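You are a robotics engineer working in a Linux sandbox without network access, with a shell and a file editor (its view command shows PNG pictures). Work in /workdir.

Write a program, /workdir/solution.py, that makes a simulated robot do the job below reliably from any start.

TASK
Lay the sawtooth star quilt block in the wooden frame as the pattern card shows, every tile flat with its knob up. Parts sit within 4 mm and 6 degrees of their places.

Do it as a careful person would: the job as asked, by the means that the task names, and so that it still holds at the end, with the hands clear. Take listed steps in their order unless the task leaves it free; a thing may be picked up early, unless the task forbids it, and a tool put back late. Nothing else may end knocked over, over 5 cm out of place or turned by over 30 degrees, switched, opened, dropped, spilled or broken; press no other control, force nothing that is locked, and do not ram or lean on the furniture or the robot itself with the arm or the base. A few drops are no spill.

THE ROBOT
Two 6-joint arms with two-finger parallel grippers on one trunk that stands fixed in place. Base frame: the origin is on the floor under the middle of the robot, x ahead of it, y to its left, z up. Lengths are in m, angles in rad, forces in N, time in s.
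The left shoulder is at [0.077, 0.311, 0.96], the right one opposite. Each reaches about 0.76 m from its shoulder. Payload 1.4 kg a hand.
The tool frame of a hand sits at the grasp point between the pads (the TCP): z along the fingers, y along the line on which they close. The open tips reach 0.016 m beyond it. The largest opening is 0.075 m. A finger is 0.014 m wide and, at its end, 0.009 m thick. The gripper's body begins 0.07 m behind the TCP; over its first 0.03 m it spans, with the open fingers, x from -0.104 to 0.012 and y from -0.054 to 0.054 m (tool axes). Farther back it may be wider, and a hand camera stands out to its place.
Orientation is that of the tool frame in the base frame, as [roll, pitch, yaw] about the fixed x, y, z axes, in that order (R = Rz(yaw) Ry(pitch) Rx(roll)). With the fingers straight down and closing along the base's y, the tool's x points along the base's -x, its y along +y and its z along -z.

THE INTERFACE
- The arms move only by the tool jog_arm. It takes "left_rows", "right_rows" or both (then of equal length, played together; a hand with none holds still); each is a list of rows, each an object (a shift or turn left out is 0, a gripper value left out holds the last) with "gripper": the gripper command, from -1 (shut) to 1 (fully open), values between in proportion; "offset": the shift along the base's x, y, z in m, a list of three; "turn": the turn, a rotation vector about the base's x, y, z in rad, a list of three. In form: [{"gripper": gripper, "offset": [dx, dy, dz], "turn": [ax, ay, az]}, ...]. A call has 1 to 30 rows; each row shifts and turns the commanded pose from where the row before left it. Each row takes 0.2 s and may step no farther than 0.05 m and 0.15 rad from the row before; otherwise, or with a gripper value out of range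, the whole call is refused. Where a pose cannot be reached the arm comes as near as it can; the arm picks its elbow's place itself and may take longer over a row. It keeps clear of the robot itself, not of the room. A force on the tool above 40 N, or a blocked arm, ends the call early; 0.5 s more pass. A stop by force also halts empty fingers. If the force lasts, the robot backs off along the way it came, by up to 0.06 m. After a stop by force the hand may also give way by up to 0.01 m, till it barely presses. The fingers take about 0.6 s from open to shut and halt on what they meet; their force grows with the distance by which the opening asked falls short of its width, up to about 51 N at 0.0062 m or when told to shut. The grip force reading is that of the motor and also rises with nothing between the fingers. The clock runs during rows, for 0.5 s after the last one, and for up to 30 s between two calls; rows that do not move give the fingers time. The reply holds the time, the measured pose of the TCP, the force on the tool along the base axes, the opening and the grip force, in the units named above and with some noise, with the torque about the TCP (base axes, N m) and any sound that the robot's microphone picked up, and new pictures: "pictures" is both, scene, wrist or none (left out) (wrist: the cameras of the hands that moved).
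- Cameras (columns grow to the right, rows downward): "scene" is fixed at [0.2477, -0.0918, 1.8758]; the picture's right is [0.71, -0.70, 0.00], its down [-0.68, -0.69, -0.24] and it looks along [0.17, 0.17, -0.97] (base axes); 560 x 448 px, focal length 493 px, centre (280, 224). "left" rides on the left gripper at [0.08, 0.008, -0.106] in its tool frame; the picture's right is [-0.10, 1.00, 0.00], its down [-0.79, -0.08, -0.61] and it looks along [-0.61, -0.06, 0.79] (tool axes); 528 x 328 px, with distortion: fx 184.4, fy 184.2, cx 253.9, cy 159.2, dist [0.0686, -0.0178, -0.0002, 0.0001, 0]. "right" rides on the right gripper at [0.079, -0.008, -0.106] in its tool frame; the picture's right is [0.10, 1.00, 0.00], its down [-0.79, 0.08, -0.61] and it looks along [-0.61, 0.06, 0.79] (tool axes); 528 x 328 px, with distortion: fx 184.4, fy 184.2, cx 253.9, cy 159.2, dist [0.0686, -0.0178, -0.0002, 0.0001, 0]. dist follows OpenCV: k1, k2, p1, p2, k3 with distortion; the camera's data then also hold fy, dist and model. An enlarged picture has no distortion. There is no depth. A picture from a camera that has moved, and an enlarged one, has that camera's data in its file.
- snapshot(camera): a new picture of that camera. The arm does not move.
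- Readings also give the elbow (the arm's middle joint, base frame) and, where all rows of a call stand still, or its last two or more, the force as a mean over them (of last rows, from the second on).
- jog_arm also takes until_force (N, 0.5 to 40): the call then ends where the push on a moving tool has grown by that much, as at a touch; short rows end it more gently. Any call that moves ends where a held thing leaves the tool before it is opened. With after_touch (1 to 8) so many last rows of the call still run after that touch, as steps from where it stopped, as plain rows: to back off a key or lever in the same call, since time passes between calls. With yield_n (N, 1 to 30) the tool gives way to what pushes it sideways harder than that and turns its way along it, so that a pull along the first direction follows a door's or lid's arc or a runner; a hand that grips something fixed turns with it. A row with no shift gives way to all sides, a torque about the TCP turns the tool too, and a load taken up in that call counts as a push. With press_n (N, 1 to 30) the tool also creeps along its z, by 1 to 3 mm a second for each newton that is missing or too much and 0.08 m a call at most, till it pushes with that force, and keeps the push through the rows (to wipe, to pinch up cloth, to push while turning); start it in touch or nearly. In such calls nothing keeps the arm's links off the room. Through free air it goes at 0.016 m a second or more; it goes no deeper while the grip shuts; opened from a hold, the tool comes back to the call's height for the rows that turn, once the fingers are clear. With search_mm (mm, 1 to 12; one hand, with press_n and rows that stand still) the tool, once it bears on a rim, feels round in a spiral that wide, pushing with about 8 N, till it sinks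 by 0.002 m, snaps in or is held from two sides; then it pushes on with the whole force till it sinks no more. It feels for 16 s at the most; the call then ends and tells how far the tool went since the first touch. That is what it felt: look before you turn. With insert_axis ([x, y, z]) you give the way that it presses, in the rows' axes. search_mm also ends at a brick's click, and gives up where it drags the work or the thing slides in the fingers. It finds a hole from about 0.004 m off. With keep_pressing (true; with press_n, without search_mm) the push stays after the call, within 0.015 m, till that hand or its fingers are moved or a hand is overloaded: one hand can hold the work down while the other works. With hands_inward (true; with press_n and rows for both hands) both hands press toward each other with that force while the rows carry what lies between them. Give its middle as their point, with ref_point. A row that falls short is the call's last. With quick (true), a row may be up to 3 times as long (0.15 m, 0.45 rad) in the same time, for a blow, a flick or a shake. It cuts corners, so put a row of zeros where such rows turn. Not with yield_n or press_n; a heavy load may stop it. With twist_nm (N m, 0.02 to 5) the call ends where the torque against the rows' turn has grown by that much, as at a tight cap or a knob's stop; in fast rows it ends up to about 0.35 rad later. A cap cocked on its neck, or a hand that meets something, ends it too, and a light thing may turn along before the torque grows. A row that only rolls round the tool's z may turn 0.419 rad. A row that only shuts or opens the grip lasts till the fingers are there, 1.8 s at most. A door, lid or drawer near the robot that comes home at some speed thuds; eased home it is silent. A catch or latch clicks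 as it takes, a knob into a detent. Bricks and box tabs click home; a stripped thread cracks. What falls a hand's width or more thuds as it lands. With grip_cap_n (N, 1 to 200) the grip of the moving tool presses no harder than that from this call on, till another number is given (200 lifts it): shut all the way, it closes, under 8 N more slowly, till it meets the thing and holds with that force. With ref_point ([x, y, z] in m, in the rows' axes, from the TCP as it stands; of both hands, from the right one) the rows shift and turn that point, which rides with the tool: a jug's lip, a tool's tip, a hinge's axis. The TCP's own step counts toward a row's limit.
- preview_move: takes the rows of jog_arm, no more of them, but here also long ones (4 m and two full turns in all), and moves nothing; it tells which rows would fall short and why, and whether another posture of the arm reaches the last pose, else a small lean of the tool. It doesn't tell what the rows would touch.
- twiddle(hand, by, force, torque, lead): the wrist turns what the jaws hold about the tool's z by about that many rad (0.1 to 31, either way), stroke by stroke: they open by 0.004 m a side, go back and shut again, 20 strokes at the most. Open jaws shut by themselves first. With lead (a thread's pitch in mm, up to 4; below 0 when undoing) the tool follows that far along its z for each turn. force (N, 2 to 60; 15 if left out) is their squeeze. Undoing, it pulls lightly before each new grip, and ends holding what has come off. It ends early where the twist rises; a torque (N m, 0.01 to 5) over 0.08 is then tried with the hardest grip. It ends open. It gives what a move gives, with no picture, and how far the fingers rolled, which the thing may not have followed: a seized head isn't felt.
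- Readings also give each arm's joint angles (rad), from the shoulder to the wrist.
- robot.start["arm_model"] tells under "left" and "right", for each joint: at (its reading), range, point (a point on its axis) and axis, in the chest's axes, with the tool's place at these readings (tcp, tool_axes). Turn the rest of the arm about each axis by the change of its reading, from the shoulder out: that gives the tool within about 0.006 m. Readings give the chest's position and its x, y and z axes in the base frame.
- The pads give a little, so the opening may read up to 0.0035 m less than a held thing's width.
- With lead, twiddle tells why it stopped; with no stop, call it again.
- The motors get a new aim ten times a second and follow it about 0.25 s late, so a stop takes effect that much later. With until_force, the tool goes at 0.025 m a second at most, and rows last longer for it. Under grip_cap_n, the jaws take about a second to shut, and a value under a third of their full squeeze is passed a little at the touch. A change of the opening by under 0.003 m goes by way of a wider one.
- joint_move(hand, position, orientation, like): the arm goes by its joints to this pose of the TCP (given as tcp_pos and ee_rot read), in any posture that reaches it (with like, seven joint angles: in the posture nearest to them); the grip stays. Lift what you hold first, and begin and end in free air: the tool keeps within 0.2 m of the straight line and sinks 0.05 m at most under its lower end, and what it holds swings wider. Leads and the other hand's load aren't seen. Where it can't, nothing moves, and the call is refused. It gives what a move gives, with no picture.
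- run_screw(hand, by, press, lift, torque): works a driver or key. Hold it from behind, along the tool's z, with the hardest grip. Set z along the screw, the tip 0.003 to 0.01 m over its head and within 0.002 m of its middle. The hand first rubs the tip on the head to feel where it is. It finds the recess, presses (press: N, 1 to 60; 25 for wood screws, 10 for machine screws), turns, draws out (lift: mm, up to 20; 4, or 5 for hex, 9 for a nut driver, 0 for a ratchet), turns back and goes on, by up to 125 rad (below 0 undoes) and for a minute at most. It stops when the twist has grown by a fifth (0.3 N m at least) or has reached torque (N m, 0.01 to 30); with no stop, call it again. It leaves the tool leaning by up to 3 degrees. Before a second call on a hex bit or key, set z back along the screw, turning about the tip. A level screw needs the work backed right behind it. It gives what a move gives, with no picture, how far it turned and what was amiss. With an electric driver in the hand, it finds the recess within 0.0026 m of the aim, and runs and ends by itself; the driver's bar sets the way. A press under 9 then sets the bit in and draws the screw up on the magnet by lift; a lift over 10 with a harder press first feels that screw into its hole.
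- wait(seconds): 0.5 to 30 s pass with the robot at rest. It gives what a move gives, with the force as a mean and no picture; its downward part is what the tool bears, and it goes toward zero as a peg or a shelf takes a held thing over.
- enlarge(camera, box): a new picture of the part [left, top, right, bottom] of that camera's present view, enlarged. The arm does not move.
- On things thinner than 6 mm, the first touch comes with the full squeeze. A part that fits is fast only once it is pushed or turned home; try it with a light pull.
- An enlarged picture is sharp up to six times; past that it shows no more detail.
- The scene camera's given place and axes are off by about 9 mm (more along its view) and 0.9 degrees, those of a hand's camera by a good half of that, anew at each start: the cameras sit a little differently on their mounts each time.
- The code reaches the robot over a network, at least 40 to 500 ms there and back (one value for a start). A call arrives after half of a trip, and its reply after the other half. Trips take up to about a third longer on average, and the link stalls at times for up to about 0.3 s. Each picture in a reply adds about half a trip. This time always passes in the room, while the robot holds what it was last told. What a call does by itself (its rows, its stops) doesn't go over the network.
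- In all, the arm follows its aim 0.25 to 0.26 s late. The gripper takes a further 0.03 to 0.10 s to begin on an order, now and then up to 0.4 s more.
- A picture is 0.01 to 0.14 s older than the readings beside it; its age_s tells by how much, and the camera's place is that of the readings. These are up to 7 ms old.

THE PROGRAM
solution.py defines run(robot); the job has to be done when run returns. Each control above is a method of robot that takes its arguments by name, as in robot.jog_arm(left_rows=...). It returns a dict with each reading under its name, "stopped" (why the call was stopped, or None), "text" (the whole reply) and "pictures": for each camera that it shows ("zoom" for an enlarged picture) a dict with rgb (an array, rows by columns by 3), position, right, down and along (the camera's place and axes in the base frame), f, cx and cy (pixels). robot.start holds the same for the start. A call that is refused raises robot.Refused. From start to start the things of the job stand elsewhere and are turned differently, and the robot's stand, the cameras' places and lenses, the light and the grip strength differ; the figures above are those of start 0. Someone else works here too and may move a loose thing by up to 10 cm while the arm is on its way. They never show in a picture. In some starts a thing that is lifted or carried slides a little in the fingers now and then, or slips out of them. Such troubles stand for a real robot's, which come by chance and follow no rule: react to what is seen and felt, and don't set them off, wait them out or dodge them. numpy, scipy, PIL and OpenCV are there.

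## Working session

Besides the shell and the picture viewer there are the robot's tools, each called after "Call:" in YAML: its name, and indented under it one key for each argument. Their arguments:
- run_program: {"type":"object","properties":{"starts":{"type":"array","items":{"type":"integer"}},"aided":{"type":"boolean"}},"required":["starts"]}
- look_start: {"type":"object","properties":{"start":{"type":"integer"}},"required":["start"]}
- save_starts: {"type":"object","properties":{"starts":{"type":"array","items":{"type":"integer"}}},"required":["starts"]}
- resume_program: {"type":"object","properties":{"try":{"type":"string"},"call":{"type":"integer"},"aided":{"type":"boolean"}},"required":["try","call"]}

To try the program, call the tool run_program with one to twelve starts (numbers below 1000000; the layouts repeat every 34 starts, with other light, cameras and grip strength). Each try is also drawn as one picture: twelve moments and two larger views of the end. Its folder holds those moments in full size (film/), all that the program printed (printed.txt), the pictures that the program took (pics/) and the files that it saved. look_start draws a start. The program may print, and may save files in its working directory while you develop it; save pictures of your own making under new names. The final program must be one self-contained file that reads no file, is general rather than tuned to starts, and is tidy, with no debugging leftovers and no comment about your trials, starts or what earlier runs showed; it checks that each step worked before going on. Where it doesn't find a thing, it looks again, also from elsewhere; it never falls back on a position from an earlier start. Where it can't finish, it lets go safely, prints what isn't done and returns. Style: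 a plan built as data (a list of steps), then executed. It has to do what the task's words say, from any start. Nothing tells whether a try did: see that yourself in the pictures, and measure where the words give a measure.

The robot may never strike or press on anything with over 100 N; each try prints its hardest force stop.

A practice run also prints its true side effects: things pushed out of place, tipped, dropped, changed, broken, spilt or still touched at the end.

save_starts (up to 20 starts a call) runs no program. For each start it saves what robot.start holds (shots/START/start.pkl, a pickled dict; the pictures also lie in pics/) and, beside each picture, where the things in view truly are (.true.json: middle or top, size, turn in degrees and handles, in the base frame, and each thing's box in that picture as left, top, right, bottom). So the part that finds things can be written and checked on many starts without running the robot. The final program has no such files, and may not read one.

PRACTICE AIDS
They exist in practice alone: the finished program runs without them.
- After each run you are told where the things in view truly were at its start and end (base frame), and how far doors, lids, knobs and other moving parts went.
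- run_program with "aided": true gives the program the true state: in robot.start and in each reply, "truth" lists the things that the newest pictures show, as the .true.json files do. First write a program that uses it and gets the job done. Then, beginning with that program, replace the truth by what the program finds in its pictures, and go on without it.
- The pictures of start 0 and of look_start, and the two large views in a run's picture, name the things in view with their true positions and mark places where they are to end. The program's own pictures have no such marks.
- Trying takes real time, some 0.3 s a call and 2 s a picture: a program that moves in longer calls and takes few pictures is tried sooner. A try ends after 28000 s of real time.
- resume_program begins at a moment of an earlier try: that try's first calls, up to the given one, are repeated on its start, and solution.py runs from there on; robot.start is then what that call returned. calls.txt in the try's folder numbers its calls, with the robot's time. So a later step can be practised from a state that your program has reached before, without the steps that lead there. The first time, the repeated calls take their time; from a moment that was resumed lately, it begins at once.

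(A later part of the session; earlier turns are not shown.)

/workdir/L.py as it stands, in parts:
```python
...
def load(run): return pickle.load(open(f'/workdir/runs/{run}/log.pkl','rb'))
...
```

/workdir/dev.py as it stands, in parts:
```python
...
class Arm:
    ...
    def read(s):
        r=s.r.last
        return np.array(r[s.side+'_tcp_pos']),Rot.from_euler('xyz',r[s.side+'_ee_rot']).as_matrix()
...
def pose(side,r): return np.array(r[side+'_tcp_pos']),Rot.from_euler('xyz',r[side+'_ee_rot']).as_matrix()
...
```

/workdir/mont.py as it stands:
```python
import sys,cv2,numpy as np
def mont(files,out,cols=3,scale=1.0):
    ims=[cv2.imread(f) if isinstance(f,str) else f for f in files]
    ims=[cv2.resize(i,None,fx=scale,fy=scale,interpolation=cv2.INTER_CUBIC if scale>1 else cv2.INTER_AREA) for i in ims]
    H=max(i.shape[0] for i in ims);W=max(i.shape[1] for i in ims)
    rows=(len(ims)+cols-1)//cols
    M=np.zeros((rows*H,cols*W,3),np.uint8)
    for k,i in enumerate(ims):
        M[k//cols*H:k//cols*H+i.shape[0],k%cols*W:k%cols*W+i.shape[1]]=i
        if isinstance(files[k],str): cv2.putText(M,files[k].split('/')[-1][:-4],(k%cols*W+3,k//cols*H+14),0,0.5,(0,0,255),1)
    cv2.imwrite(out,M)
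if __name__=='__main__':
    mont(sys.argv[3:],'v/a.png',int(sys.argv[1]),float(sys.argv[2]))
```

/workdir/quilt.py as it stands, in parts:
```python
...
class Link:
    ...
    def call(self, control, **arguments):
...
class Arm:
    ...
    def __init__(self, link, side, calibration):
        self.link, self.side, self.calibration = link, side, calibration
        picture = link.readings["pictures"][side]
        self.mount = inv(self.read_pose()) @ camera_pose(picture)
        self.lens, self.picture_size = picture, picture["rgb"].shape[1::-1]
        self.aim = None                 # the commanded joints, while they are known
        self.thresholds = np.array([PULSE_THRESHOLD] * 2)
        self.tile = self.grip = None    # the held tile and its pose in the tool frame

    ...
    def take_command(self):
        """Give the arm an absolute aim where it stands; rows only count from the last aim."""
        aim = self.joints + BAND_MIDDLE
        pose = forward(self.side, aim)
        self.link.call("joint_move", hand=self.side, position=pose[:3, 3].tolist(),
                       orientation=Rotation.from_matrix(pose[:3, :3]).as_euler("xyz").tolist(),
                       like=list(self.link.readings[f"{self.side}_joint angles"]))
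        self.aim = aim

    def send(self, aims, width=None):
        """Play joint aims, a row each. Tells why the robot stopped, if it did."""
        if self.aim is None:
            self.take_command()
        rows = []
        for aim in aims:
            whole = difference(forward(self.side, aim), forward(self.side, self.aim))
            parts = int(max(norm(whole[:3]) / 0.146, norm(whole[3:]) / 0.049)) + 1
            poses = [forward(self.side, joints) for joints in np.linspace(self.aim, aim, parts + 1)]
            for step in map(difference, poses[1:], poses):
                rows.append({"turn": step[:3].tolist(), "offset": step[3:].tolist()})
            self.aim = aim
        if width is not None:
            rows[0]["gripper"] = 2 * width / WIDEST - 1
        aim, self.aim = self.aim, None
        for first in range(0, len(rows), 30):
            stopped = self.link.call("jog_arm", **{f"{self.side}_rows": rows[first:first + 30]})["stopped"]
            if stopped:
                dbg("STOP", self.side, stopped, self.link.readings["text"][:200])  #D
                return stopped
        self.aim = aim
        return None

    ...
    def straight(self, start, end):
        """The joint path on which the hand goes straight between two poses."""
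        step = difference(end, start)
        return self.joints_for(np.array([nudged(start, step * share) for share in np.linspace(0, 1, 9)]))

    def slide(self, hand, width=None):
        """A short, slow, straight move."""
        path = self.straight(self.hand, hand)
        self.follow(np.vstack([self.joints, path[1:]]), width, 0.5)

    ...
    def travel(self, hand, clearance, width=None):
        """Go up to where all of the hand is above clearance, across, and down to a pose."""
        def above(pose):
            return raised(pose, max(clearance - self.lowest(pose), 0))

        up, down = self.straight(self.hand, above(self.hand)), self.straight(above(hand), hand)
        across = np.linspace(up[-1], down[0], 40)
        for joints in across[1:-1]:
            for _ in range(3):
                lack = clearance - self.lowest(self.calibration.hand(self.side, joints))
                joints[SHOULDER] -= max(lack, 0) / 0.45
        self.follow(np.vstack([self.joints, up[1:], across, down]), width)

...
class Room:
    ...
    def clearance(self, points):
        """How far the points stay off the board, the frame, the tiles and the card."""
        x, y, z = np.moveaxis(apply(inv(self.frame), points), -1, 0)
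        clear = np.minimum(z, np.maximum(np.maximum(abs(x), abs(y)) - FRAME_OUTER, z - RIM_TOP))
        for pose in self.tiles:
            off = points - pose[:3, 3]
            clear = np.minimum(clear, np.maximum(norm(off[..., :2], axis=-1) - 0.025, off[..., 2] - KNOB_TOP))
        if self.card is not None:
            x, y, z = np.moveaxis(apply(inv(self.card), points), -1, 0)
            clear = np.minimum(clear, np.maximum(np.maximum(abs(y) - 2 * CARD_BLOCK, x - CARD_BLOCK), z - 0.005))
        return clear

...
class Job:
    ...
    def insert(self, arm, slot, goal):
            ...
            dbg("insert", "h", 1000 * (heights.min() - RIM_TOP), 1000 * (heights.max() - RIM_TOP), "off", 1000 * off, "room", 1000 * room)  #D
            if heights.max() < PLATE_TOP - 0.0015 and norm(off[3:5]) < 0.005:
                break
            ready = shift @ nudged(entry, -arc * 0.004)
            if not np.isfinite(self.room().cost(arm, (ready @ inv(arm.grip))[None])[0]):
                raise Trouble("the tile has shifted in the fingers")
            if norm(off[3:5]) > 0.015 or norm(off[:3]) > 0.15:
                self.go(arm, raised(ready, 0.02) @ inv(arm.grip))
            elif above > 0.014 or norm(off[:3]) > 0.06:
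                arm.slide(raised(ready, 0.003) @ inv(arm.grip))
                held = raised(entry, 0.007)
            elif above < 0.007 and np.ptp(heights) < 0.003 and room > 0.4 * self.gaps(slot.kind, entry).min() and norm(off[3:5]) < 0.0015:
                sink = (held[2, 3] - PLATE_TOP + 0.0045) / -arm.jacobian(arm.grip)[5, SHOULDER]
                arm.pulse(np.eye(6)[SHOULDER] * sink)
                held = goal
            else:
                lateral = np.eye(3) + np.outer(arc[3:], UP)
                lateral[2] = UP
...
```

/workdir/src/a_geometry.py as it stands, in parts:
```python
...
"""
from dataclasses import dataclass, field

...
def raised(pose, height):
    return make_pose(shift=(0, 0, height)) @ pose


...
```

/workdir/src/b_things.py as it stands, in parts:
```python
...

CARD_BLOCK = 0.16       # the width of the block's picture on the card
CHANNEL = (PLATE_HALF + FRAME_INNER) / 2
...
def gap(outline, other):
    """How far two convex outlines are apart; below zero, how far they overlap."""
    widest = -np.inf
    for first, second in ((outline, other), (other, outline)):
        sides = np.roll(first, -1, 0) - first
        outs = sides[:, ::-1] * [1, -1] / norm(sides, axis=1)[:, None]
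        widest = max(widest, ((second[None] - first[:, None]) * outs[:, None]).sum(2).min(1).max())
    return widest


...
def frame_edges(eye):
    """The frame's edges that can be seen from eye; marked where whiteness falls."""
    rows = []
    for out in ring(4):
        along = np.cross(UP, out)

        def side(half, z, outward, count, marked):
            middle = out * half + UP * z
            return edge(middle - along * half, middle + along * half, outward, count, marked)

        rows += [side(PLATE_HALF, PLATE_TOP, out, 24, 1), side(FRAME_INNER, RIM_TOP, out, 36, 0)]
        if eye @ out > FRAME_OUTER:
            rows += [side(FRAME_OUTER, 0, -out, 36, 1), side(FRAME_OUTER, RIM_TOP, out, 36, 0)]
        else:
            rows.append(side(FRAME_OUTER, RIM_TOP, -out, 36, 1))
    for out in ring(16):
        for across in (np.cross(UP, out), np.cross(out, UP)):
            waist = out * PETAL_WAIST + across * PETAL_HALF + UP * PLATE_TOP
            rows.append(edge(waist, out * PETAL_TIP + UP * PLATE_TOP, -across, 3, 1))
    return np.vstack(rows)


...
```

View /workdir/v/a.png

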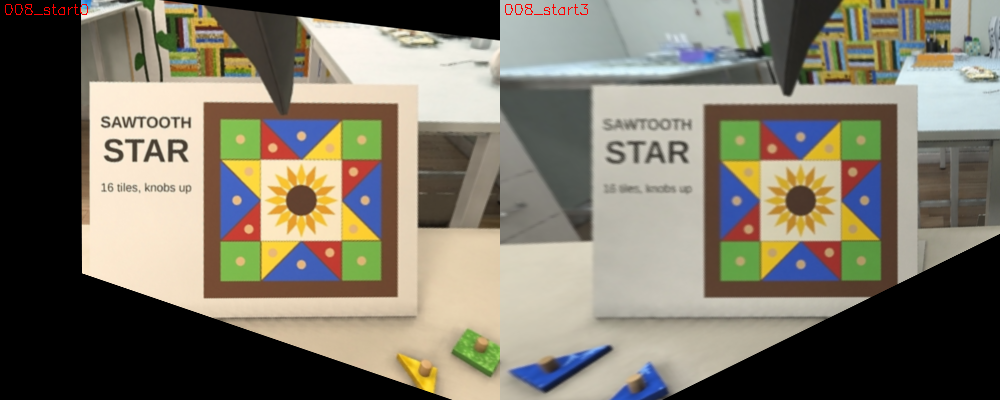

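```bash
cd /workdir; cat > t11.py <<'EOF'
from L import *
import sys
np.set_printoptions(precision=0,suppress=True,linewidth=200,formatter={'float':lambda x:f'{x:5.0f}'})
for run in sys.argv[1:]:
    log=load(run)
    for m in log['moves']:
        d=m['goal']-m['start']
        print(m['side'][0],'d',1000*d,'last',1000*m['last'],'err',1000*(m['q']-m['goal']),'aim-q',1000*(m['aim']-m['q']),'q2 %.2f'%m['goal'][2], m['stopped'] or '')
    for p in log['pulses']:
        print('P step',1000*p['step'],'swing',1000*p['swing'],'got',1000*p['got'])
EOF
python3 t11.py 008_start0 008_start3 | sed 's/\[//g; s/\]//g'
```

```text
l d -1300   283  -348  -317   -18  -502 last   -19     4    -5    -5    -0    -7 err     0    -6    14    -5    -6    -2 aim-q    -7    32   -35   -16   -10   -14 q2 1.45 
l d    39   403  -291   226    33  1094 last     1    10    -7     5     1    26 err    -0    -7     6    -5     1    -3 aim-q     7    33   -27    26    16    19 q2 1.17 
l d   180    16   -16     3     6 -2175 last     2     0    -0     0     0   -24 err     0    -3     1    -8    -4     0 aim-q     7    17   -16    11     8   -16 q2 1.16 
l d   -76   117  -121    21   -10  1005 last    -2     3    -3     1    -0    24 err    -2    -6     3    -2    -1    -2 aim-q    -5    32   -24    23   -13    18 q2 1.04 
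l d  1285  -780   697    86     4    60 last    27   -16    16     0     0     1 err    -0   -12     4    -1    19     3 aim-q     7   -20     9    22   -14    13 q2 1.74 
r d  1239   484  -500  -160   -13   699 last    20     8    -8    -3    -0    11 err     2     3    -0    -5     1     1 aim-q     5    23   -21   -16   -13    15 q2 1.09 
r d   227   308   -73  -192  -293  1020 last     7     9    -2    -6    -9    30 err     1    -6     8    -9     2    -4 aim-q     6    32   -29   -12   -19    20 q2 1.02 
r d  -199    -3    -1     4   627 -2234 last    -3    -0    -0     0     8   -29 err    -1    14   -18    12    -1    -2 aim-q    -6   -21    14    -8    18   -14 q2 1.03 
r d   101   118  -175    24  -313  1136 last     2     3    -4     1    -8    27 err    -1     6   -18    18     1     1 aim-q     8    20    -3     3   -18    15 q2 0.83 
r d -1481  -900   947   133   -14     1 last   -27   -16    19     1    -0     0 err    -0   -11    -3     6   -14    15 aim-q    -7   -21    16    15     0   -14 q2 1.76 
l d -1122   349  -899  -136    73  -115 last   -17     5   -13    -2     1    -2 err    -1    -6    11    -4     3    -1 aim-q    -6    32   -32   -17    14   -15 q2 0.85 
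l d   628  -514  1055   -24   -87    73 last    16   -13    26    -1    -2     2 err     1   -11     1    -1    -4    -0 aim-q     6   -21    12   -20   -13    16 q2 1.92 
l d   -86   701  -822   -38    39   -78 last    -4    30   -35    -2     2    -3 err    -2    -8    15   -12     3     0 aim-q    -5    34   -36    -9    14   -16 q2 1.10 
l d  -580   -11   118  -274    44   -43 last   -17    -0     3    -8     1    -1 err    -4    -0     6    -0     5    -7 aim-q    -3   -32     7   -21    12    -9 q2 1.23 
l d  -329  -480   487   330   -98   174 last   -12   -17    17    12    -3     6 err    -1    -5    -2    -1    -2     2 aim-q    -6   -27    15    22   -15    14 q2 1.72 
l d  1483    -1    14   169     6    -6 last    26    -0     0     3     0    -0 err     5   -12    13    -2    15     2 aim-q     2     7    -3    23    -9    -7 q2 1.74 
r d   913  -168   176  -179    31   -65 last    24    -4     5    -5     1    -2 err    -4   -10    -7    -1     6    -8 aim-q    11   -22    20   -20    11    -8 q2 1.95 
r d  -114   670  -774   -54   -48   146 last    -5    28   -32    -2    -2     6 err     0     4    -5    -1    -0     2 aim-q    -7    22   -16   -20   -17    14 q2 1.17 
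r d  -792  -478   603   227    25   -90 last   -23   -14    17     7     1    -3 err    -1   -12    -5     7     4    -5 aim-q    -6   -20    18    14    13   -11 q2 1.76 
l d  -430   544   -60  -488     1    92 last     0    15    11   -27     0     0 err     2    -3     6    -2    -5    -3 aim-q    -2    29     7   -19     5     3 q2 1.69 
l d    -8    57    18   -74    14    -1 last    -1     6     1    -8     1    -0 err    -0    -2     2     2     1    -3 aim-q    -7    28    11   -23    16    -4 q2 1.72 
l d    -0   -61   -33    94    -0    -0 last    -0    -6    -4    10    -0    -0 err     0     4    -1    -1     0    -1 aim-q    -1   -36   -20    22    -0     0 q2 1.68 
l d  -613   464  -894   456   -33  -445 last    -0     4    24   -28    -0    -0 err    -5   -10    12    -8     2     8 aim-q     5    36     1   -13    -2    -9 q2 0.79 
l d    -1    -8    87   -95    24   -23 last    -0    -1    15   -17     5    -4 err    -4     7     7    -6     1    -1 aim-q    -2   -39     6   -15    16   -15 q2 0.89 
l d    -0   -33   -77   110    -0    -0 last    -0    -2   -10    13    -0    -0 err    -1     1    20   -17     2    -1 aim-q    -0   -33   -41    38    -2    -1 q2 0.84 
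l d  -548    29   -40  -316     8   273 last     0     5    22   -27    -0     0 err    -7    -8     4    -4     2   -12 aim-q     7    34     9   -17    -2    12 q2 0.82 
l d    12    32    48   -85     2    12 last     1     4     4    -9     0     1 err    -1    -7     0    -0     1    -4 aim-q     8    33    13   -21    10    20 q2 0.87 
l d    -0   -28   -65    94     0    -0 last    -0    -2    -8    11     0    -0 err    -0     2    19   -16     1     1 aim-q     0   -34   -40    37    -1    -1 q2 0.80 
l d   362  -780  1294  -493   -18    92 last     0    19    14   -32    -0     0 err    -2     2    10    -6     2    -6 aim-q     4    24     3   -15    -4    11 q2 2.12 
l d     0    15   -18   -14     6    -1 last     0    17    11   -28    -0     0 err    -2     8    -4     6    -3    -1 aim-q     3    18    17   -27     2     4 q2 2.11 
l d     0    38    19   -60     6     0 last     0     7     3   -11     1     0 err    -1    -2     8    -6     1    -0 aim-q     2    28     5   -15    16     2 q2 2.12 
l d    -1   -90   -46   135     0    -1 last    -0    -9    -6    15     0    -0 err    -1    -2     0    -2    -0     0 aim-q    -1   -30   -21    23     1    -4 q2 2.09 
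l d  1244  -245  -347   873   -32    30 last    27    -3    -5    14    -1     1 err     2   -10     4     0     1     4 aim-q     5   -22   -25    21   -18    12 q2 1.74 
P step     0    12     0   -15    -4     1 swing     0    49     0   -66   -36    26 got     3    12     1    -6    -5     2
P step     0     0     0   -11    -5     0 swing     0     0     0   -60   -37     0 got    -1     1    -0    -0    -0    -1
P step     0     0     0   -10    -4     0 swing     0     0     0   -63   -38     0 got    -1     1    -1     0    -1     0
P step     0     0     0   -10    -2     0 swing     0     0     0   -65   -37     0 got     1    -1     2    -5    -0    -1
P step     0   -10     0    -5    -3     0 swing     0   -47     0   -59   -42     0 got     0    -5     8   -18    -7     0
P step     0    -9     0     7     3     0 swing     0   -48     0    46    36     0 got    -0     0    -4     2     5    -0
P step     0    -7     0     8     0    -2 swing     0   -51     0    52     0   -29 got     0   -11     6    -1     0    -3
P step     0     0     0     4     0     0 swing     0     0     0    46     0     0 got    -1    -1     4    -1     1     0
P step     0    20     0     0     0     0 swing     0    56     0     0     0     0 got     0    16     2     0    -1     0
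P step     0     5     0    -9     6     4 swing     0    44     0   -65    40    30 got    -0     1     3   -12     3     3
P step     0     0     0     2     4     0 swing     0     0     0    46    39     0 got    -0     1    -2     2     2    -0
P step     0    14     0    -3     4     2 swing     0    54     0   -44    42    27 got    -3    14    -1    -1     3     2
P step     0     5     0   -10     0     2 swing     0    46     0   -65     0    27 got    -4    15    -0   -12     1    -1
P step     0    -9     0     2     7    -3 swing     0   -51     0    47    53   -30 got    -0   -23    -2     3    10    -4
P step     0    14     0     2     0    -5 swing     0    51     0    44     0   -32 got     1    16     1     4     1    -5
P step     0     0     0    -4    -4     5 swing     0     0     0   -47   -41    36 got    -1     1     1    -9    -3     1
P step     0    22     0     0     0     0 swing     0    57     0     0     0     0 got    -1    17     0    -4    -2     1
P step     0    11     0    -6     0     4 swing     0    49     0   -50     0    38 got     0    15    -1    -9    -1     3
l d  -164    77   -76  -332     5   603 last    -5     2    -2   -10     0    18 err     3     6    -2     9    -2    -2 aim-q   -10    20   -19   -30    10    18 q2 1.45 
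l d    56   394  -298   150  -136  1106 last     1    10    -7     4    -3    27 err    -2    -2     2    -3     4    -3 aim-q     9    28   -23    24   -21    19 q2 1.15 
l d    76   112  -175   132   158 -2274 last     1     1    -2     1     2   -25 err    -0    -6     2    -2    -5     2 aim-q     7    32   -23    23    22   -18 q2 0.97 
l d   -86  -141   327  -354   -13  1233 last    -2    -3     7    -7    -0    25 err     1    10    -5     8     3    -5 aim-q    -8   -42    18   -29   -18    21 q2 1.30 
l d  1373  -645   426   377    23  -112 last    25   -11     9     5     0    -2 err    -3    -7    -1    -1     5    -0 aim-q    10   -25    14    22    12   -16 q2 1.72 
r d  1221   463  -672    20     3   683 last    20     7   -11     0     0    11 err     1    10   -17    12    26     8 aim-q     6    16    -4     9   -24     8 q2 1.12 
r d    79   268   -45  -121  -163  1101 last     2     7    -1    -3    -4    27 err    -2    -6    -1    -2     6     2 aim-q     9    32   -20   -19   -23    14 q2 1.06 
r d   -25    -7    15   -22   321 -2373 last    -0    -0     0    -0     4   -27 err    -0     4    -2     0    -6    -3 aim-q    -6   -15     8   -17    23   -13 q2 1.07 
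r d    12   -23   117  -191  -140  1059 last     0    -1     3    -5    -3    25 err    -3     5     4    -6     5     2 aim-q    10   -37     9   -15   -22    14 q2 1.19 
r d  -351  -712   420  -396   103   -35 last   -12   -25    15   -14     4    -1 err    -2    -4    -8     6    -3    -7 aim-q    -5   -28    21   -27    20    -9 q2 1.61 
r d -1060    -8   166   720  -122   108 last   -19    -0     3    13    -2     2 err     5   -14    -3     2     1     8 aim-q   -12    -3    16    19   -18     8 q2 1.77 
l d  -652  -196   215  -183   -19    72 last   -22    -7     7    -6    -1     2 err     0   -14     2    -1     2    -2 aim-q    -7   -18    11   -20   -19    18 q2 1.94 
l d    20   695  -798   -59   -19    18 last     1    29   -34    -2    -1     1 err    -3    -0     6    -2     2     2 aim-q    10    26   -27   -19   -19    14 q2 1.15 
l d  -529    93   -51  -222   -13   -17 last   -15     3    -1    -6    -0    -0 err    -2    -7     5    -0     3    -5 aim-q    -5    33   -26   -21   -20   -11 q2 1.10 
l d  -420  -422   463   311    46  -145 last   -15   -15    17    11     2    -5 err    -4    -9     3    -1    -1    -8 aim-q    -3   -23    10    22    18    -8 q2 1.57 
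l d  1576  -132   141   169    -7    93 last    28    -2     3     3    -0     2 err     2   -13     9    -8     5     4 aim-q     5   -19     4    29   -12    12 q2 1.72 
r d   759  -190   219  -199    -4    50 last    26    -6     7    -7    -0     2 err    -3   -16     2     0     9     4 aim-q    10   -16    11   -21   -16    12 q2 2.00 
r d   -67   683  -790   -62     5   -72 last    -3    29   -33    -3     0    -3 err    -1     5    -3    -2    -1    -3 aim-q    -6    21   -18   -19    12   -13 q2 1.21 
r d  -688  -467   564   258    -5    11 last   -21   -15    18     8    -0     0 err    -1    -9     0     3   -13     9 aim-q    -6   -23    13    18     4     7 q2 1.77 
l d  -394   720  -316  -451  -114  -425 last     0    14    11   -24    -0     0 err     1     2   -11     7     7    13 aim-q    -0    24    24   -28    -7   -10 q2 1.42 
l d   -22    28    62   -90     4   -34 last    -2     3     6    -9     0    -4 err     2    -3     2    -2    -2     2 aim-q    -9    29    11   -19    19   -18 q2 1.47 
l d    -0   -56   -31    86     0    -0 last    -0    -6    -4     9     0    -0 err    -0     5     6    -6    -0    -0 aim-q    -0   -37   -27    27     0    -1 q2 1.44 
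l d  -758   282  -616   311    95   485 last    -0     6    23   -28     0    -0 err    -3    -3     3     0   -12   -13 aim-q     2    29    10   -21    12    12 q2 0.83 
l d    -7    11    56   -83    30     7 last    -1     3     9   -15     5     1 err     2    -6    -1     3    -6    -1 aim-q    -9    32    14   -24    23    17 q2 0.89 
l d     0   -34   -75   109    -0     0 last     0    -3   -10    12    -0     0 err     2     2    18   -14     0     0 aim-q    -2   -34   -39    35    -0     0 q2 0.83 
l d   378  -487   958  -392    14    95 last     0    17    10   -27     0     0 err    -3    -6    14    -7    -2    -8 aim-q     4    32    -1   -14     2     9 q2 1.81 
l d     7    46    31   -84    -3    11 last     1     9     5   -15    -1     2 err    -3     1     4     1     1    -5 aim-q    10    25     9   -22   -18    21 q2 1.85 
l d    -0   -68   -31    99    -0    -0 last    -0    -7    -4    11    -0    -0 err    -1     1     4    -3     2    -1 aim-q     0   -33   -25    24    -2    -0 q2 1.82 
l d  -535   113  -241   136   -22  -273 last    -0    14    12   -26    -0    -0 err     1    -3    -0     2     1     9 aim-q    -3    29    13   -23    -1   -12 q2 1.59 
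l d    -7    30    22   -47    13   -19 last    -1     6     4    -9     2    -4 err     2    -3     5    -3    -7     1 aim-q    -9    29     8   -18    24   -17 q2 1.61 
l d     0   -62   -48   110     0     0 last     0    -6    -6    12     0     0 err    -0     2     6    -8     0    -0 aim-q     0   -34   -27    29    -0     0 q2 1.57 
l d  1332  -554   144   383    -4   121 last    30   -11     6     5    -0     3 err     1   -11    -1    -1     6     2 aim-q     6   -21    14    22   -11    14 q2 1.72 
P step     0    12     0    -5    -8    -2 swing     0    49     0   -41   -49   -28 got     2    14    -3     4    -6     2
P step     0    14     0    -8   -12    12 swing     0    50     0   -53   -64    48 got     3     5     5    -7   -12     8
P step     0     7     0    -5    -8     7 swing     0    48     0   -45   -52    41 got     0     5     2    -6   -10     9
P step     0     0     0     0     0     3 swing     0     0     0     0     0    31 got    -1     1    -2     1    -0     1
P step     0     0     0     0     5    -3 swing     0     0     0     0    39   -35 got    -1    -1     1    -1     2    -3
P step     0    -3     0     0     8    -7 swing     0   -40     0     0    51   -42 got     0    -4     4    -2     6    -7
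P step     0    18     0     0     0     0 swing     0    58     0     0     0     0 got    -1    11     6     2     1    -1
P step     0     5     0   -15     9     0 swing     0    50     0   -69    58     0 got    -1     2     1   -12     9    -1
P step     0     0     0    -2     0     5 swing     0     0     0   -39     0    38 got     0     0    -1    -0    -0     2
P step     0     7     0   -13     2     1 swing     0    54     0   -68    38    33 got    -4    10    -1     1     2     1
P step     0     0     0   -14     7     1 swing     0     0     0   -75    52    33 got    -2     1    -1    -1     2     0
P step     0    -3     0   -12     7     1 swing     0   -40     0   -74    56    34 got     0    -1    -0    -8     5     0
P step     0     5     0   -12     0     9 swing     0    50     0   -78     0    50 got     0    15    -1   -18    -2     7
P step     0    -9     0     7     3    -3 swing     0   -46     0    47    48   -35 got    -0    -9     1    -2     8    -7
P step     0     0     0     8    -4     3 swing     0     0     0    53   -37    41 got     1     0    -1     5    -4     8
P step     0     0     0     5     0    -9 swing     0     0     0    49     0   -43 got    -1    -0     1     2     2   -13
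P step     0    22     0     0     0     0 swing     0    62     0     0     0     0 got     1    23    -2    -1     0     1
P step     0     4     0     0     0     6 swing     0    45     0     0     0    42 got    -0     5     3    -6     1     7
```

```bash
cd /workdir; sed -n '32,200p' runs/008_start0/dbg.txt | cut -c1-170
```

```text
  97.2 v27 choose green [67.94 67.94] [0.21  inf] [396.71 403.5  749.4 ]
 105.5 v28 tile green 0.823 128 [ 7.75  3.41 -2.29  0.68 -1.04  1.02]
 105.5 v28 grasp left 0.030 0.000 [0.25 0.71 1.72 0.71 0.03 0.12]
 107.4 v29 tile green 0.870 116 [-3.48 -5.3  -3.7   0.82 -0.71 -0.19]
 107.4 v29 pick error 3.199 [ 1.61 -0.66 -4.59]
 113.5 v29 pick left [ 2.11 -0.37  0.35]
 116.3 v30 held 0.820 94 [  5.33 -22.38   8.49  -0.31  -0.08  -1.55] 0.010
 116.3 v30 grip [ 3.57 34.84 16.   -1.81 -0.04 -1.64]
 116.3 v30 destination True [487.23 131.13 758.77] [-0.36  1.15  0.86  1.16 -0.01 -0.33]
 120.0 v31 frame 0.963 215 [7.59 0.44 5.32 1.05 1.4  0.08] sd [1.86 2.29 1.1  0.06 0.07 0.17]
 120.0 v31 held 0.830 93 [12.83 22.67  2.95  0.16  0.04  0.32] 0.010
 120.0 v31 entry [-0.51 -0.  ] 1.160
 120.0 v31 insert h 23.959 25.551 off [  1.08 -70.48  21.23   9.75  -0.2    0.  ] room 0.496
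 121.8 v32 frame 0.978 180 [ 3.16 -0.67 -3.65  0.36 -1.46  1.99] sd [1.95 2.39 1.26 0.07 0.06 0.18]
 121.8 v32 held 0.878 92 [ 0.61  4.22 -0.18 -0.32  0.29  0.45] 0.010
 121.8 v32 insert h -1.264 -0.954 off [-2.14 -4.91 -2.29  1.3  -1.06  0.11] room 0.053
 128.2 v33 frame 0.940 182 [ 2.84  1.72 -2.12 -0.86 -0.68  0.47] sd [2.   2.33 1.35 0.07 0.07 0.18]
 128.2 v33 held 0.872 67 [ 8.14 -4.76  2.82  0.05 -0.24  0.3 ] 0.010
 128.2 v33 insert h 2.710 4.249 off [10.67 11.33 -2.35 -0.87  0.11  0.  ] room 0.756
 130.2 v34 frame 0.966 178 [ 0.08  2.89 -1.27 -0.32 -0.33  0.78] sd [1.91 2.36 1.21 0.07 0.06 0.18]
 130.2 v34 held 0.867 67 [-5.49 -1.49 -2.18 -0.28 -0.06  0.13] 0.010
 130.2 v34 insert h -4.460 -4.153 off [ 1.21  5.76 -4.99  0.85 -0.35  3.31] room 0.699
 133.6 v34 release [  0.68 -14.78   1.99   0.88   0.32   3.21]
 136.4 v35 frame 0.930 215 [ 4.46  2.09  0.35 -1.15  0.55  1.53] sd [1.94 2.35 1.16 0.06 0.07 0.18]
 136.4 v35 judge green 0.811 99 [-7.69 -3.89  2.97  0.81  0.39 -0.7 ]
 136.4 v35 laid [5.47 0.47 0.46]
 136.4 v35 choose green [-67.94  67.94] [0.3  0.37] [ 396.4  -122.84  754.11]
 140.4 v36 tile green 0.881 160 [ -7.7  -11.18   6.18   5.    -0.49   2.04]
 140.4 v36 grasp left 0.324 18.000 [-0.91  1.14  0.87  0.8   0.04 -0.07]
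 142.3 v37 tile green 0.883 149 [ 1.51 -1.78  0.2  -0.19  0.81  0.03]
 142.3 v37 pick error 4.986 [-1.83  1.2  -7.31]
 144.0 v37 pick left [ 0.41  1.78 -0.45]
 146.9 v38 held 0.882 118 [ 11.5  -12.51  -1.51  -0.94  -0.14  -0.94] 0.010
 146.9 v38 grip [  7.91 -20.12   1.53   0.04   0.54  -0.77]
 146.9 v38 destination True [351.11 129.46 758.38] [-0.56  0.42  2.16  0.27  0.02  0.02]
 150.4 v39 frame 0.763 338 [ 4.24 -6.82  8.99  4.35 -0.66 -1.62] sd [1.85 1.8  0.93 0.16 0.15 0.22]
 150.4 v39 held 0.689 115 [-1.7  -4.88 -1.41 -0.52  0.23  0.06] 0.010
 150.4 v39 entry [ 0.51 -0.  ] 1.160
 150.4 v39 insert h 22.901 23.296 off [-38.2  -72.64   3.14  17.78  -9.42   0.  ] room -16.148
 152.4 v40 frame 0.763 355 [ 7.45 -3.62  3.88  0.52  0.33 -0.11] sd [1.77 1.74 0.91 0.14 0.14 0.2 ]
 152.4 v40 held 0.719 114 [-0.89 -3.01 -0.58 -0.06 -0.08  0.05] 0.010
 152.4 v40 insert h 20.281 20.968 off [-25.69 -51.49   2.18   9.45  -4.47   0.  ] room -7.808
 154.3 v41 frame 0.775 333 [ 9.78 -8.68  4.37  0.24  0.9   0.69] sd [1.51 1.94 0.86 0.14 0.12 0.17]
 154.3 v41 held 0.812 116 [-1.95  6.69  1.04  0.26  0.18  0.05] 0.010
 154.3 v41 insert h 4.330 4.538 off [ -4.56 -14.14   3.05   2.18  -1.16   0.  ] room -0.577
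 160.6 v42 frame 0.795 336 [ 6.78 -7.82 -1.91 -0.59 -1.42  1.2 ] sd [1.5  1.95 0.88 0.14 0.12 0.17]
 160.6 v42 held 0.841 114 [-0.71  2.75  1.11  0.13 -0.26 -0.11] 0.010
 160.6 v42 insert h 1.517 1.815 off [-6.18 -1.89 -7.05 -1.05 -0.34  0.  ] room 0.665
 162.6 v43 frame 0.776 299 [ 4.93 -7.08  0.6   0.08 -0.25  1.19] sd [1.62 1.84 0.91 0.15 0.13 0.18]
 162.6 v43 held 0.825 69 [-6.21  7.83 -0.41  0.41  0.3  -0.61] 0.010
 162.6 v43 insert h -4.196 -2.903 off [-17.55 -11.85  -5.6    0.67  -0.58   2.55] room 0.460
 164.5 v43 release [20.2  15.93  2.51 -0.21  0.7   1.3 ]
 167.4 v44 frame 0.814 409 [ 5.2  -2.02 -1.73  0.36 -0.86  0.71] sd [1.57 1.34 0.89 0.12 0.12 0.15]
 167.4 v44 judge green 0.859 114 [-15.37  -5.42   9.4    2.06  -0.26  -2.29]
 167.4 v44 laid [10.74  0.76  0.67]
```

```bash
cd /workdir; python3 - <<'EOF'
import re
def sub(f,a,b):
    s=open(f).read(); assert s.count(a)==1,(f,a,s.count(a)); open(f,'w').write(s.replace(a,b))
sub('src/b_things.py','CARD_BLOCK = 0.16 ','CARD_BLOCK = 0.208')
sub('src/e_routes.py','np.maximum(abs(y) - 2 * CARD_BLOCK, x - CARD_BLOCK), z - 0.005)','np.maximum(abs(y) - 1.4 * CARD_BLOCK, x - 0.8 * CARD_BLOCK), z)')
sub('src/d_arm.py','''        self.aim = None                 # the commanded joints, while they are known
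''','''        self.aim, self.aim_sure = self.joints, False        # the commanded joints
''')
sub('src/d_arm.py','''        self.link.call("joint_move", hand=self.side, position=pose[:3, 3].tolist(),
                       orientation=Rotation.from_matrix(pose[:3, :3]).as_euler("xyz").tolist(),
                       like=list(self.link.readings[f"{self.side}_joint angles"]))
        self.aim = aim
''','''        with suppress(Trouble):
            self.link.call("joint_move", hand=self.side, position=pose[:3, 3].tolist(),
                           orientation=Rotation.from_matrix(pose[:3, :3]).as_euler("xyz").tolist(),
                           like=list(self.link.readings[f"{self.side}_joint angles"]))
            self.aim, self.aim_sure = aim, True
        dbg("take command", self.side, self.aim_sure)  #D
''')
sub('src/d_arm.py','''        if self.aim is None:
            self.take_command()
        rows = []''','''        rows = []''')
sub('src/d_arm.py','''        aim, self.aim = self.aim, None
        for first''','''        for first''')
sub('src/d_arm.py','''                return stopped
        self.aim = aim
''','''                self.aim, self.aim_sure = self.joints, False
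                return stopped
''')
sub('src/d_arm.py','''        up, down = self.straight(self.hand, above''','''        if not self.aim_sure:
            self.take_command()
        up, down = self.straight(self.hand, above''')
sub('src/a_geometry.py','from dataclasses','from contextlib import suppress\nfrom dataclasses')
sub('src/f_job.py','arm.slide(raised(ready, 0.003) @','arm.slide(raised(ready, 0.005) @')
sub('src/f_job.py','elif above > 0.014 or','elif above > 0.016 or')
sub('src/g_dev.py','2','16')
EOF
python3 build.py && cp quilt.py solution.py
```

```text
(no output)
```

Call:
run_program:
  starts: [0,3,15,5,7,9]

```text
start 0: the program ran to its end; ended at 1228 s after 909 calls; force stops 0; side effects: star left0 is still touched; picture: runs/009_start0/film.png
truly, at the start (base frame, m): quilt block frame middle [0.42, 0.06, 0.755], turned -90.0 degrees; square tile middle [0.402, 0.397, 0.76], turned 10.0 degrees; square tile middle [0.395, -0.123, 0.76], turned -106.0 degrees; square tile middle [0.652, 0.231, 0.752], turned 115.0 degrees; square tile middle [0.678, -0.104, 0.752], turned -46.0 degrees; large triangle tile middle [0.588, 0.434, 0.754], turned -72.0 degrees; large triangle tile middle [0.315, -0.288, 0.759], turned -79.0 degrees; large triangle tile middle [0.532, 0.246, 0.76], turned -107.0 degrees; large triangle tile middle [0.567, -0.236, 0.76], turned -93.0 degrees; small triangle tile middle [0.309, 0.403, 0.76], turned -18.0 degrees; small triangle tile middle [0.643, -0.014, 0.752], turned 152.0 degrees; small triangle tile middle [0.406, 0.311, 0.76], turned 2.0 degrees; small triangle tile middle [0.496, -0.199, 0.76], turned -58.0 degrees; small triangle tile middle [0.485, -0.108, 0.76], turned -175.0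 degrees; small triangle tile middle [0.647, 0.337, 0.752], turned -71.0 degrees; small triangle tile middle [0.44, -0.327, 0.752], turned -37.0 degrees
truly, at the end (base frame, m): quilt block frame middle [0.423, 0.059, 0.755], turned -90.0 degrees; square tile middle [0.491, 0.128, 0.766], turned 0.0 degrees; square tile middle [0.356, -0.01, 0.766], turned -90.0 degrees; square tile middle [0.492, -0.009, 0.766], turned 90.0 degrees; square tile middle [0.354, 0.127, 0.766], turned 0.0 degrees; large triangle tile middle [0.588, 0.435, 0.754], turned -72.0 degrees; large triangle tile middle [0.315, -0.289, 0.759], turned -80.0 degrees; large triangle tile middle [0.532, 0.246, 0.76], turned -107.0 degrees; large triangle tile middle [0.567, -0.236, 0.76], turned -93.0 degrees; small triangle tile middle [0.428, 0.134, 0.798], turned -180.0 degrees; small triangle tile middle [0.701, -0.016, 0.759], turned -60.0 degrees; small triangle tile middle [0.49, 0.036, 0.766], turned 90.0 degrees; small triangle tile middle [0.496, -0.199, 0.76], turned -58.0 degrees; small triangle tile middle [0.355, 0.037, 0.766], turned -89.0 degrees; small triangle tile middle [0.402, 0.125, 0.766], turned -180.0 degrees; small triangle tile middle [0.447, -0.008, 0.766], turned 2.0 degrees
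Not done: a yellow tile was not laid: the yellow tile does not go in.

start 3: the program ran to its end; ended at 1238 s after 845 calls; force stops 0; side effects: none; picture: runs/009_start3/film.png
truly, at the start (base frame, m): quilt block frame middle [0.42, 0.01, 0.755], turned -90.0 degrees; square tile middle [0.394, 0.272, 0.76], turned -165.0 degrees; square tile middle [0.461, -0.265, 0.76], turned -90.0 degrees; square tile middle [0.474, 0.374, 0.756], turned 69.0 degrees; square tile middle [0.662, -0.321, 0.752], turned 21.0 degrees; large triangle tile middle [0.605, 0.082, 0.759], turned -178.0 degrees; large triangle tile middle [0.257, -0.213, 0.755], turned 132.0 degrees; large triangle tile middle [0.64, 0.201, 0.752], turned 110.0 degrees; large triangle tile middle [0.551, -0.265, 0.76], turned 94.0 degrees; small triangle tile middle [0.364, 0.38, 0.752], turned 65.0 degrees; small triangle tile middle [0.394, -0.202, 0.76], turned -17.0 degrees; small triangle tile middle [0.297, 0.32, 0.76], turned 96.0 degrees; small triangle tile middle [0.481, -0.345, 0.755], turned -21.0 degrees; small triangle tile middle [0.525, -0.171, 0.76], turned 112.0 degrees; small triangle tile middle [0.568, 0.376, 0.752], turned 175.0 degrees; small triangle tile middle [0.651, -0.191, 0.752], turned 126.0 degrees
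truly, at the end (base frame, m): quilt block frame middle [0.423, 0.009, 0.755], turned -91.0 degrees; square tile middle [0.356, 0.078, 0.766], turned 179.0 degrees; square tile middle [0.355, -0.057, 0.766], turned -91.0 degrees; square tile middle [0.493, 0.076, 0.766], turned -1.0 degrees; square tile middle [0.49, -0.06, 0.766], turned -1.0 degrees; large triangle tile middle [0.607, 0.082, 0.759], turned -177.0 degrees; large triangle tile middle [0.256, -0.213, 0.755], turned 132.0 degrees; large triangle tile middle [0.64, 0.201, 0.752], turned 110.0 degrees; large triangle tile middle [0.551, -0.265, 0.76], turned 94.0 degrees; small triangle tile middle [0.364, 0.38, 0.752], turned 65.0 degrees; small triangle tile middle [0.394, -0.202, 0.76], turned -17.0 degrees; small triangle tile middle [0.445, 0.077, 0.766], turned 179.0 degrees; small triangle tile middle [0.492, -0.016, 0.766], turned 89.0 degrees; small triangle tile middle [0.439, -0.07, 0.766], turned 23.0 degrees; small triangle tile middle [0.354, -0.012, 0.766], turned -89.0 degrees; small triangle tile middle [0.4, 0.078, 0.766], turned 179.0 degrees
Not done: a yellow tile was not laid: the yellow tile does not lie right.

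start 15: the program ran to its end; ended at 35 s after 27 calls; force stops 0; side effects: none; picture: runs/009_start15/film.png
truly, at the start (base frame, m): quilt block frame middle [0.42, 0.01, 0.755], turned -90.0 degrees; square tile middle [0.568, 0.277, 0.76], turned -29.0 degrees; square tile middle [0.462, -0.343, 0.757], turned 80.0 degrees; square tile middle [0.634, 0.096, 0.752], turned 179.0 degrees; square tile middle [0.432, -0.267, 0.76], turned -168.0 degrees; large triangle tile middle [0.474, 0.376, 0.755], turned -90.0 degrees; large triangle tile middle [0.637, -0.192, 0.754], turned -179.0 degrees; large triangle tile middle [0.569, 0.188, 0.76], turned 136.0 degrees; large triangle tile middle [0.566, -0.316, 0.76], turned 42.0 degrees; small triangle tile middle [0.413, 0.288, 0.76], turned -11.0 degrees; small triangle tile middle [0.361, -0.157, 0.76], turned -96.0 degrees; small triangle tile middle [0.58, -0.031, 0.76], turned -79.0 degrees; small triangle tile middle [0.26, -0.261, 0.756], turned -91.0 degrees; small triangle tile middle [0.248, -0.098, 0.752], turned -57.0 degrees; small triangle tile middle [0.459, 0.191, 0.76], turned 20.0 degrees; small triangle tile middle [0.485, -0.167, 0.76], turned 70.0 degrees
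truly, at the end (base frame, m): quilt block frame middle [0.42, 0.01, 0.755], turned -90.0 degrees; square tile middle [0.568, 0.277, 0.76], turned -29.0 degrees; square tile middle [0.462, -0.343, 0.757], turned 80.0 degrees; square tile middle [0.634, 0.096, 0.752], turned 179.0 degrees; square tile middle [0.432, -0.267, 0.76], turned -168.0 degrees; large triangle tile middle [0.474, 0.376, 0.755], turned -90.0 degrees; large triangle tile middle [0.637, -0.192, 0.754], turned -179.0 degrees; large triangle tile middle [0.569, 0.188, 0.76], turned 136.0 degrees; large triangle tile middle [0.566, -0.316, 0.76], turned 42.0 degrees; small triangle tile middle [0.413, 0.288, 0.76], turned -11.0 degrees; small triangle tile middle [0.361, -0.157, 0.76], turned -96.0 degrees; small triangle tile middle [0.58, -0.031, 0.76], turned -79.0 degrees; small triangle tile middle [0.26, -0.261, 0.756], turned -91.0 degrees; small triangle tile middle [0.248, -0.098, 0.752], turned -57.0 degrees; small triangle tile middle [0.459, 0.191, 0.76], turned 20.0 degrees; small triangle tile middle [0.485, -0.167, 0.76], turned 70.0 degrees
Not done: jog_arm was refused: row 6 steps farther than a row can; nothing moved.

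start 5: the program ran to its end; ended at 441 s after 328 calls; force stops 0; side effects: star corner0 is still touched; picture: runs/009_start5/film.png
truly, at the start (base frame, m): quilt block frame middle [0.37, -0.09, 0.755], turned -90.0 degrees; square tile middle [0.274, 0.122, 0.76], turned 127.0 degrees; square tile middle [0.542, -0.157, 0.76], turned 111.0 degrees; square tile middle [0.602, 0.052, 0.752], turned -19.0 degrees; square tile middle [0.249, -0.38, 0.76], turned 135.0 degrees; large triangle tile middle [0.552, -0.077, 0.76], turned 153.0 degrees; large triangle tile middle [0.387, -0.267, 0.76], turned -21.0 degrees; large triangle tile middle [0.53, 0.271, 0.757], turned 87.0 degrees; large triangle tile middle [0.501, -0.365, 0.76], turned 94.0 degrees; small triangle tile middle [0.276, 0.335, 0.752], turned -144.0 degrees; small triangle tile middle [0.615, -0.345, 0.752], turned 3.0 degrees; small triangle tile middle [0.274, 0.244, 0.76], turned -146.0 degrees; small triangle tile middle [0.634, -0.428, 0.752], turned 38.0 degrees; small triangle tile middle [0.434, -0.413, 0.76], turned 174.0 degrees; small triangle tile middle [0.362, 0.08, 0.76], turned 160.0 degrees; small triangle tile middle [0.32, -0.47, 0.752], turned -90.0 degrees
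truly, at the end (base frame, m): quilt block frame middle [0.37, -0.091, 0.755], turned -90.0 degrees; square tile middle [0.433, -0.026, 0.805], turned 1.0 degrees; square tile middle [0.542, -0.157, 0.76], turned 111.0 degrees; square tile middle [0.602, 0.052, 0.752], turned -19.0 degrees; square tile middle [0.249, -0.38, 0.76], turned 135.0 degrees; large triangle tile middle [0.553, -0.077, 0.76], turned 153.0 degrees; large triangle tile middle [0.387, -0.267, 0.76], turned -21.0 degrees; large triangle tile middle [0.53, 0.271, 0.757], turned 87.0 degrees; large triangle tile middle [0.501, -0.365, 0.76], turned 94.0 degrees; small triangle tile middle [0.276, 0.335, 0.752], turned -144.0 degrees; small triangle tile middle [0.615, -0.345, 0.752], turned 3.0 degrees; small triangle tile middle [0.273, 0.244, 0.76], turned -146.0 degrees; small triangle tile middle [0.634, -0.428, 0.752], turned 38.0 degrees; small triangle tile middle [0.434, -0.413, 0.76], turned 174.0 degrees; small triangle tile middle [0.362, 0.08, 0.76], turned 160.0 degrees; small triangle tile middle [0.32, -0.47, 0.752], turned -90.0 degrees
Not done: a green tile was not laid: the green tile does not go in.

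start 7: the program ran to its end; ended at 1455 s after 906 calls; force stops 0; side effects: none; picture: runs/009_start7/film.png
truly, at the start (base frame, m): quilt block frame middle [0.42, -0.04, 0.755], turned -90.0 degrees; square tile middle [0.298, 0.119, 0.76], turned -116.0 degrees; square tile middle [0.446, -0.286, 0.76], turned -83.0 degrees; square tile middle [0.364, 0.327, 0.756], turned 48.0 degrees; square tile middle [0.652, -0.209, 0.752], turned -128.0 degrees; large triangle tile middle [0.506, 0.236, 0.76], turned 175.0 degrees; large triangle tile middle [0.354, -0.309, 0.76], turned 26.0 degrees; large triangle tile middle [0.524, 0.333, 0.754], turned -104.0 degrees; large triangle tile middle [0.598, -0.373, 0.76], turned -40.0 degrees; small triangle tile middle [0.287, 0.234, 0.76], turned 145.0 degrees; small triangle tile middle [0.342, -0.225, 0.76], turned -101.0 degrees; small triangle tile middle [0.278, 0.314, 0.758], turned 65.0 degrees; small triangle tile middle [0.485, -0.408, 0.752], turned 151.0 degrees; small triangle tile middle [0.27, -0.221, 0.76], turned -53.0 degrees; small triangle tile middle [0.412, 0.13, 0.76], turned 160.0 degrees; small triangle tile middle [0.413, -0.197, 0.76], turned -31.0 degrees
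truly, at the end (base frame, m): quilt block frame middle [0.419, -0.04, 0.755], turned -90.0 degrees; square tile middle [0.351, -0.108, 0.766], turned -90.0 degrees; square tile middle [0.488, -0.107, 0.766], turned -90.0 degrees; square tile middle [0.351, 0.028, 0.766], turned 0.0 degrees; square tile middle [0.488, 0.028, 0.766], turned -90.0 degrees; large triangle tile middle [0.506, 0.236, 0.76], turned 175.0 degrees; large triangle tile middle [0.354, -0.309, 0.76], turned 26.0 degrees; large triangle tile middle [0.524, 0.334, 0.754], turned -105.0 degrees; large triangle tile middle [0.599, -0.373, 0.76], turned -40.0 degrees; small triangle tile middle [0.287, 0.234, 0.76], turned 145.0 degrees; small triangle tile middle [0.277, 0.314, 0.758], turned 64.0 degrees; small triangle tile middle [0.485, -0.408, 0.752], turned 151.0 degrees; small triangle tile middle [0.353, -0.064, 0.766], turned -90.0 degrees; small triangle tile middle [0.397, 0.027, 0.766], turned 180.0 degrees; small triangle tile middle [0.443, -0.107, 0.766], turned 1.0 degrees; small triangle tile middle [0.488, -0.016, 0.766], turned 90.0 degrees
Not done: a red tile was not laid: the red tile does not lie right.

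start 9: the program ran to its end; ended at 1131 s after 693 calls; force stops 0; side effects: star right0 is still touched; picture: runs/009_start9/film.png
truly, at the start (base frame, m): quilt block frame middle [0.47, 0.01, 0.755], turned -90.0 degrees; square tile middle [0.583, 0.398, 0.752], turned -171.0 degrees; square tile middle [0.525, -0.26, 0.76], turned -102.0 degrees; square tile middle [0.628, 0.078, 0.76], turned -121.0 degrees; square tile middle [0.45, -0.38, 0.752], turned -97.0 degrees; large triangle tile middle [0.68, 0.182, 0.752], turned -99.0 degrees; large triangle tile middle [0.36, -0.319, 0.76], turned -114.0 degrees; large triangle tile middle [0.73, 0.374, 0.752], turned -75.0 degrees; large triangle tile middle [0.625, -0.319, 0.76], turned 139.0 degrees; small triangle tile middle [0.369, 0.236, 0.76], turned 106.0 degrees; small triangle tile middle [0.647, -0.127, 0.76], turned 77.0 degrees; small triangle tile middle [0.495, 0.168, 0.76], turned 159.0 degrees; small triangle tile middle [0.438, -0.265, 0.76], turned -160.0 degrees; small triangle tile middle [0.317, -0.201, 0.757], turned 4.0 degrees; small triangle tile middle [0.592, 0.263, 0.76], turned 0.0 degrees; small triangle tile middle [0.399, -0.197, 0.76], turned 3.0 degrees
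truly, at the end (base frame, m): quilt block frame middle [0.47, 0.009, 0.755], turned -90.0 degrees; square tile middle [0.538, 0.077, 0.766], turned 180.0 degrees; square tile middle [0.402, 0.074, 0.766], turned -91.0 degrees; square tile middle [0.536, -0.059, 0.766], turned -180.0 degrees; square tile middle [0.403, -0.059, 0.766], turned -90.0 degrees; large triangle tile middle [0.68, 0.182, 0.752], turned -99.0 degrees; large triangle tile middle [0.36, -0.319, 0.76], turned -114.0 degrees; large triangle tile middle [0.73, 0.374, 0.752], turned -75.0 degrees; large triangle tile middle [0.625, -0.319, 0.76], turned 139.0 degrees; small triangle tile middle [0.369, 0.236, 0.76], turned 106.0 degrees; small triangle tile middle [0.647, -0.128, 0.76], turned 77.0 degrees; small triangle tile middle [0.495, 0.167, 0.76], turned 159.0 degrees; small triangle tile middle [0.438, -0.265, 0.76], turned -160.0 degrees; small triangle tile middle [0.45, 0.08, 0.812], turned 180.0 degrees; small triangle tile middle [0.592, 0.263, 0.76], turned 0.0 degrees; small triangle tile middle [0.399, -0.197, 0.76], turned 3.0 degrees
Not done: a red tile was not laid: the red tile does not go in.
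```

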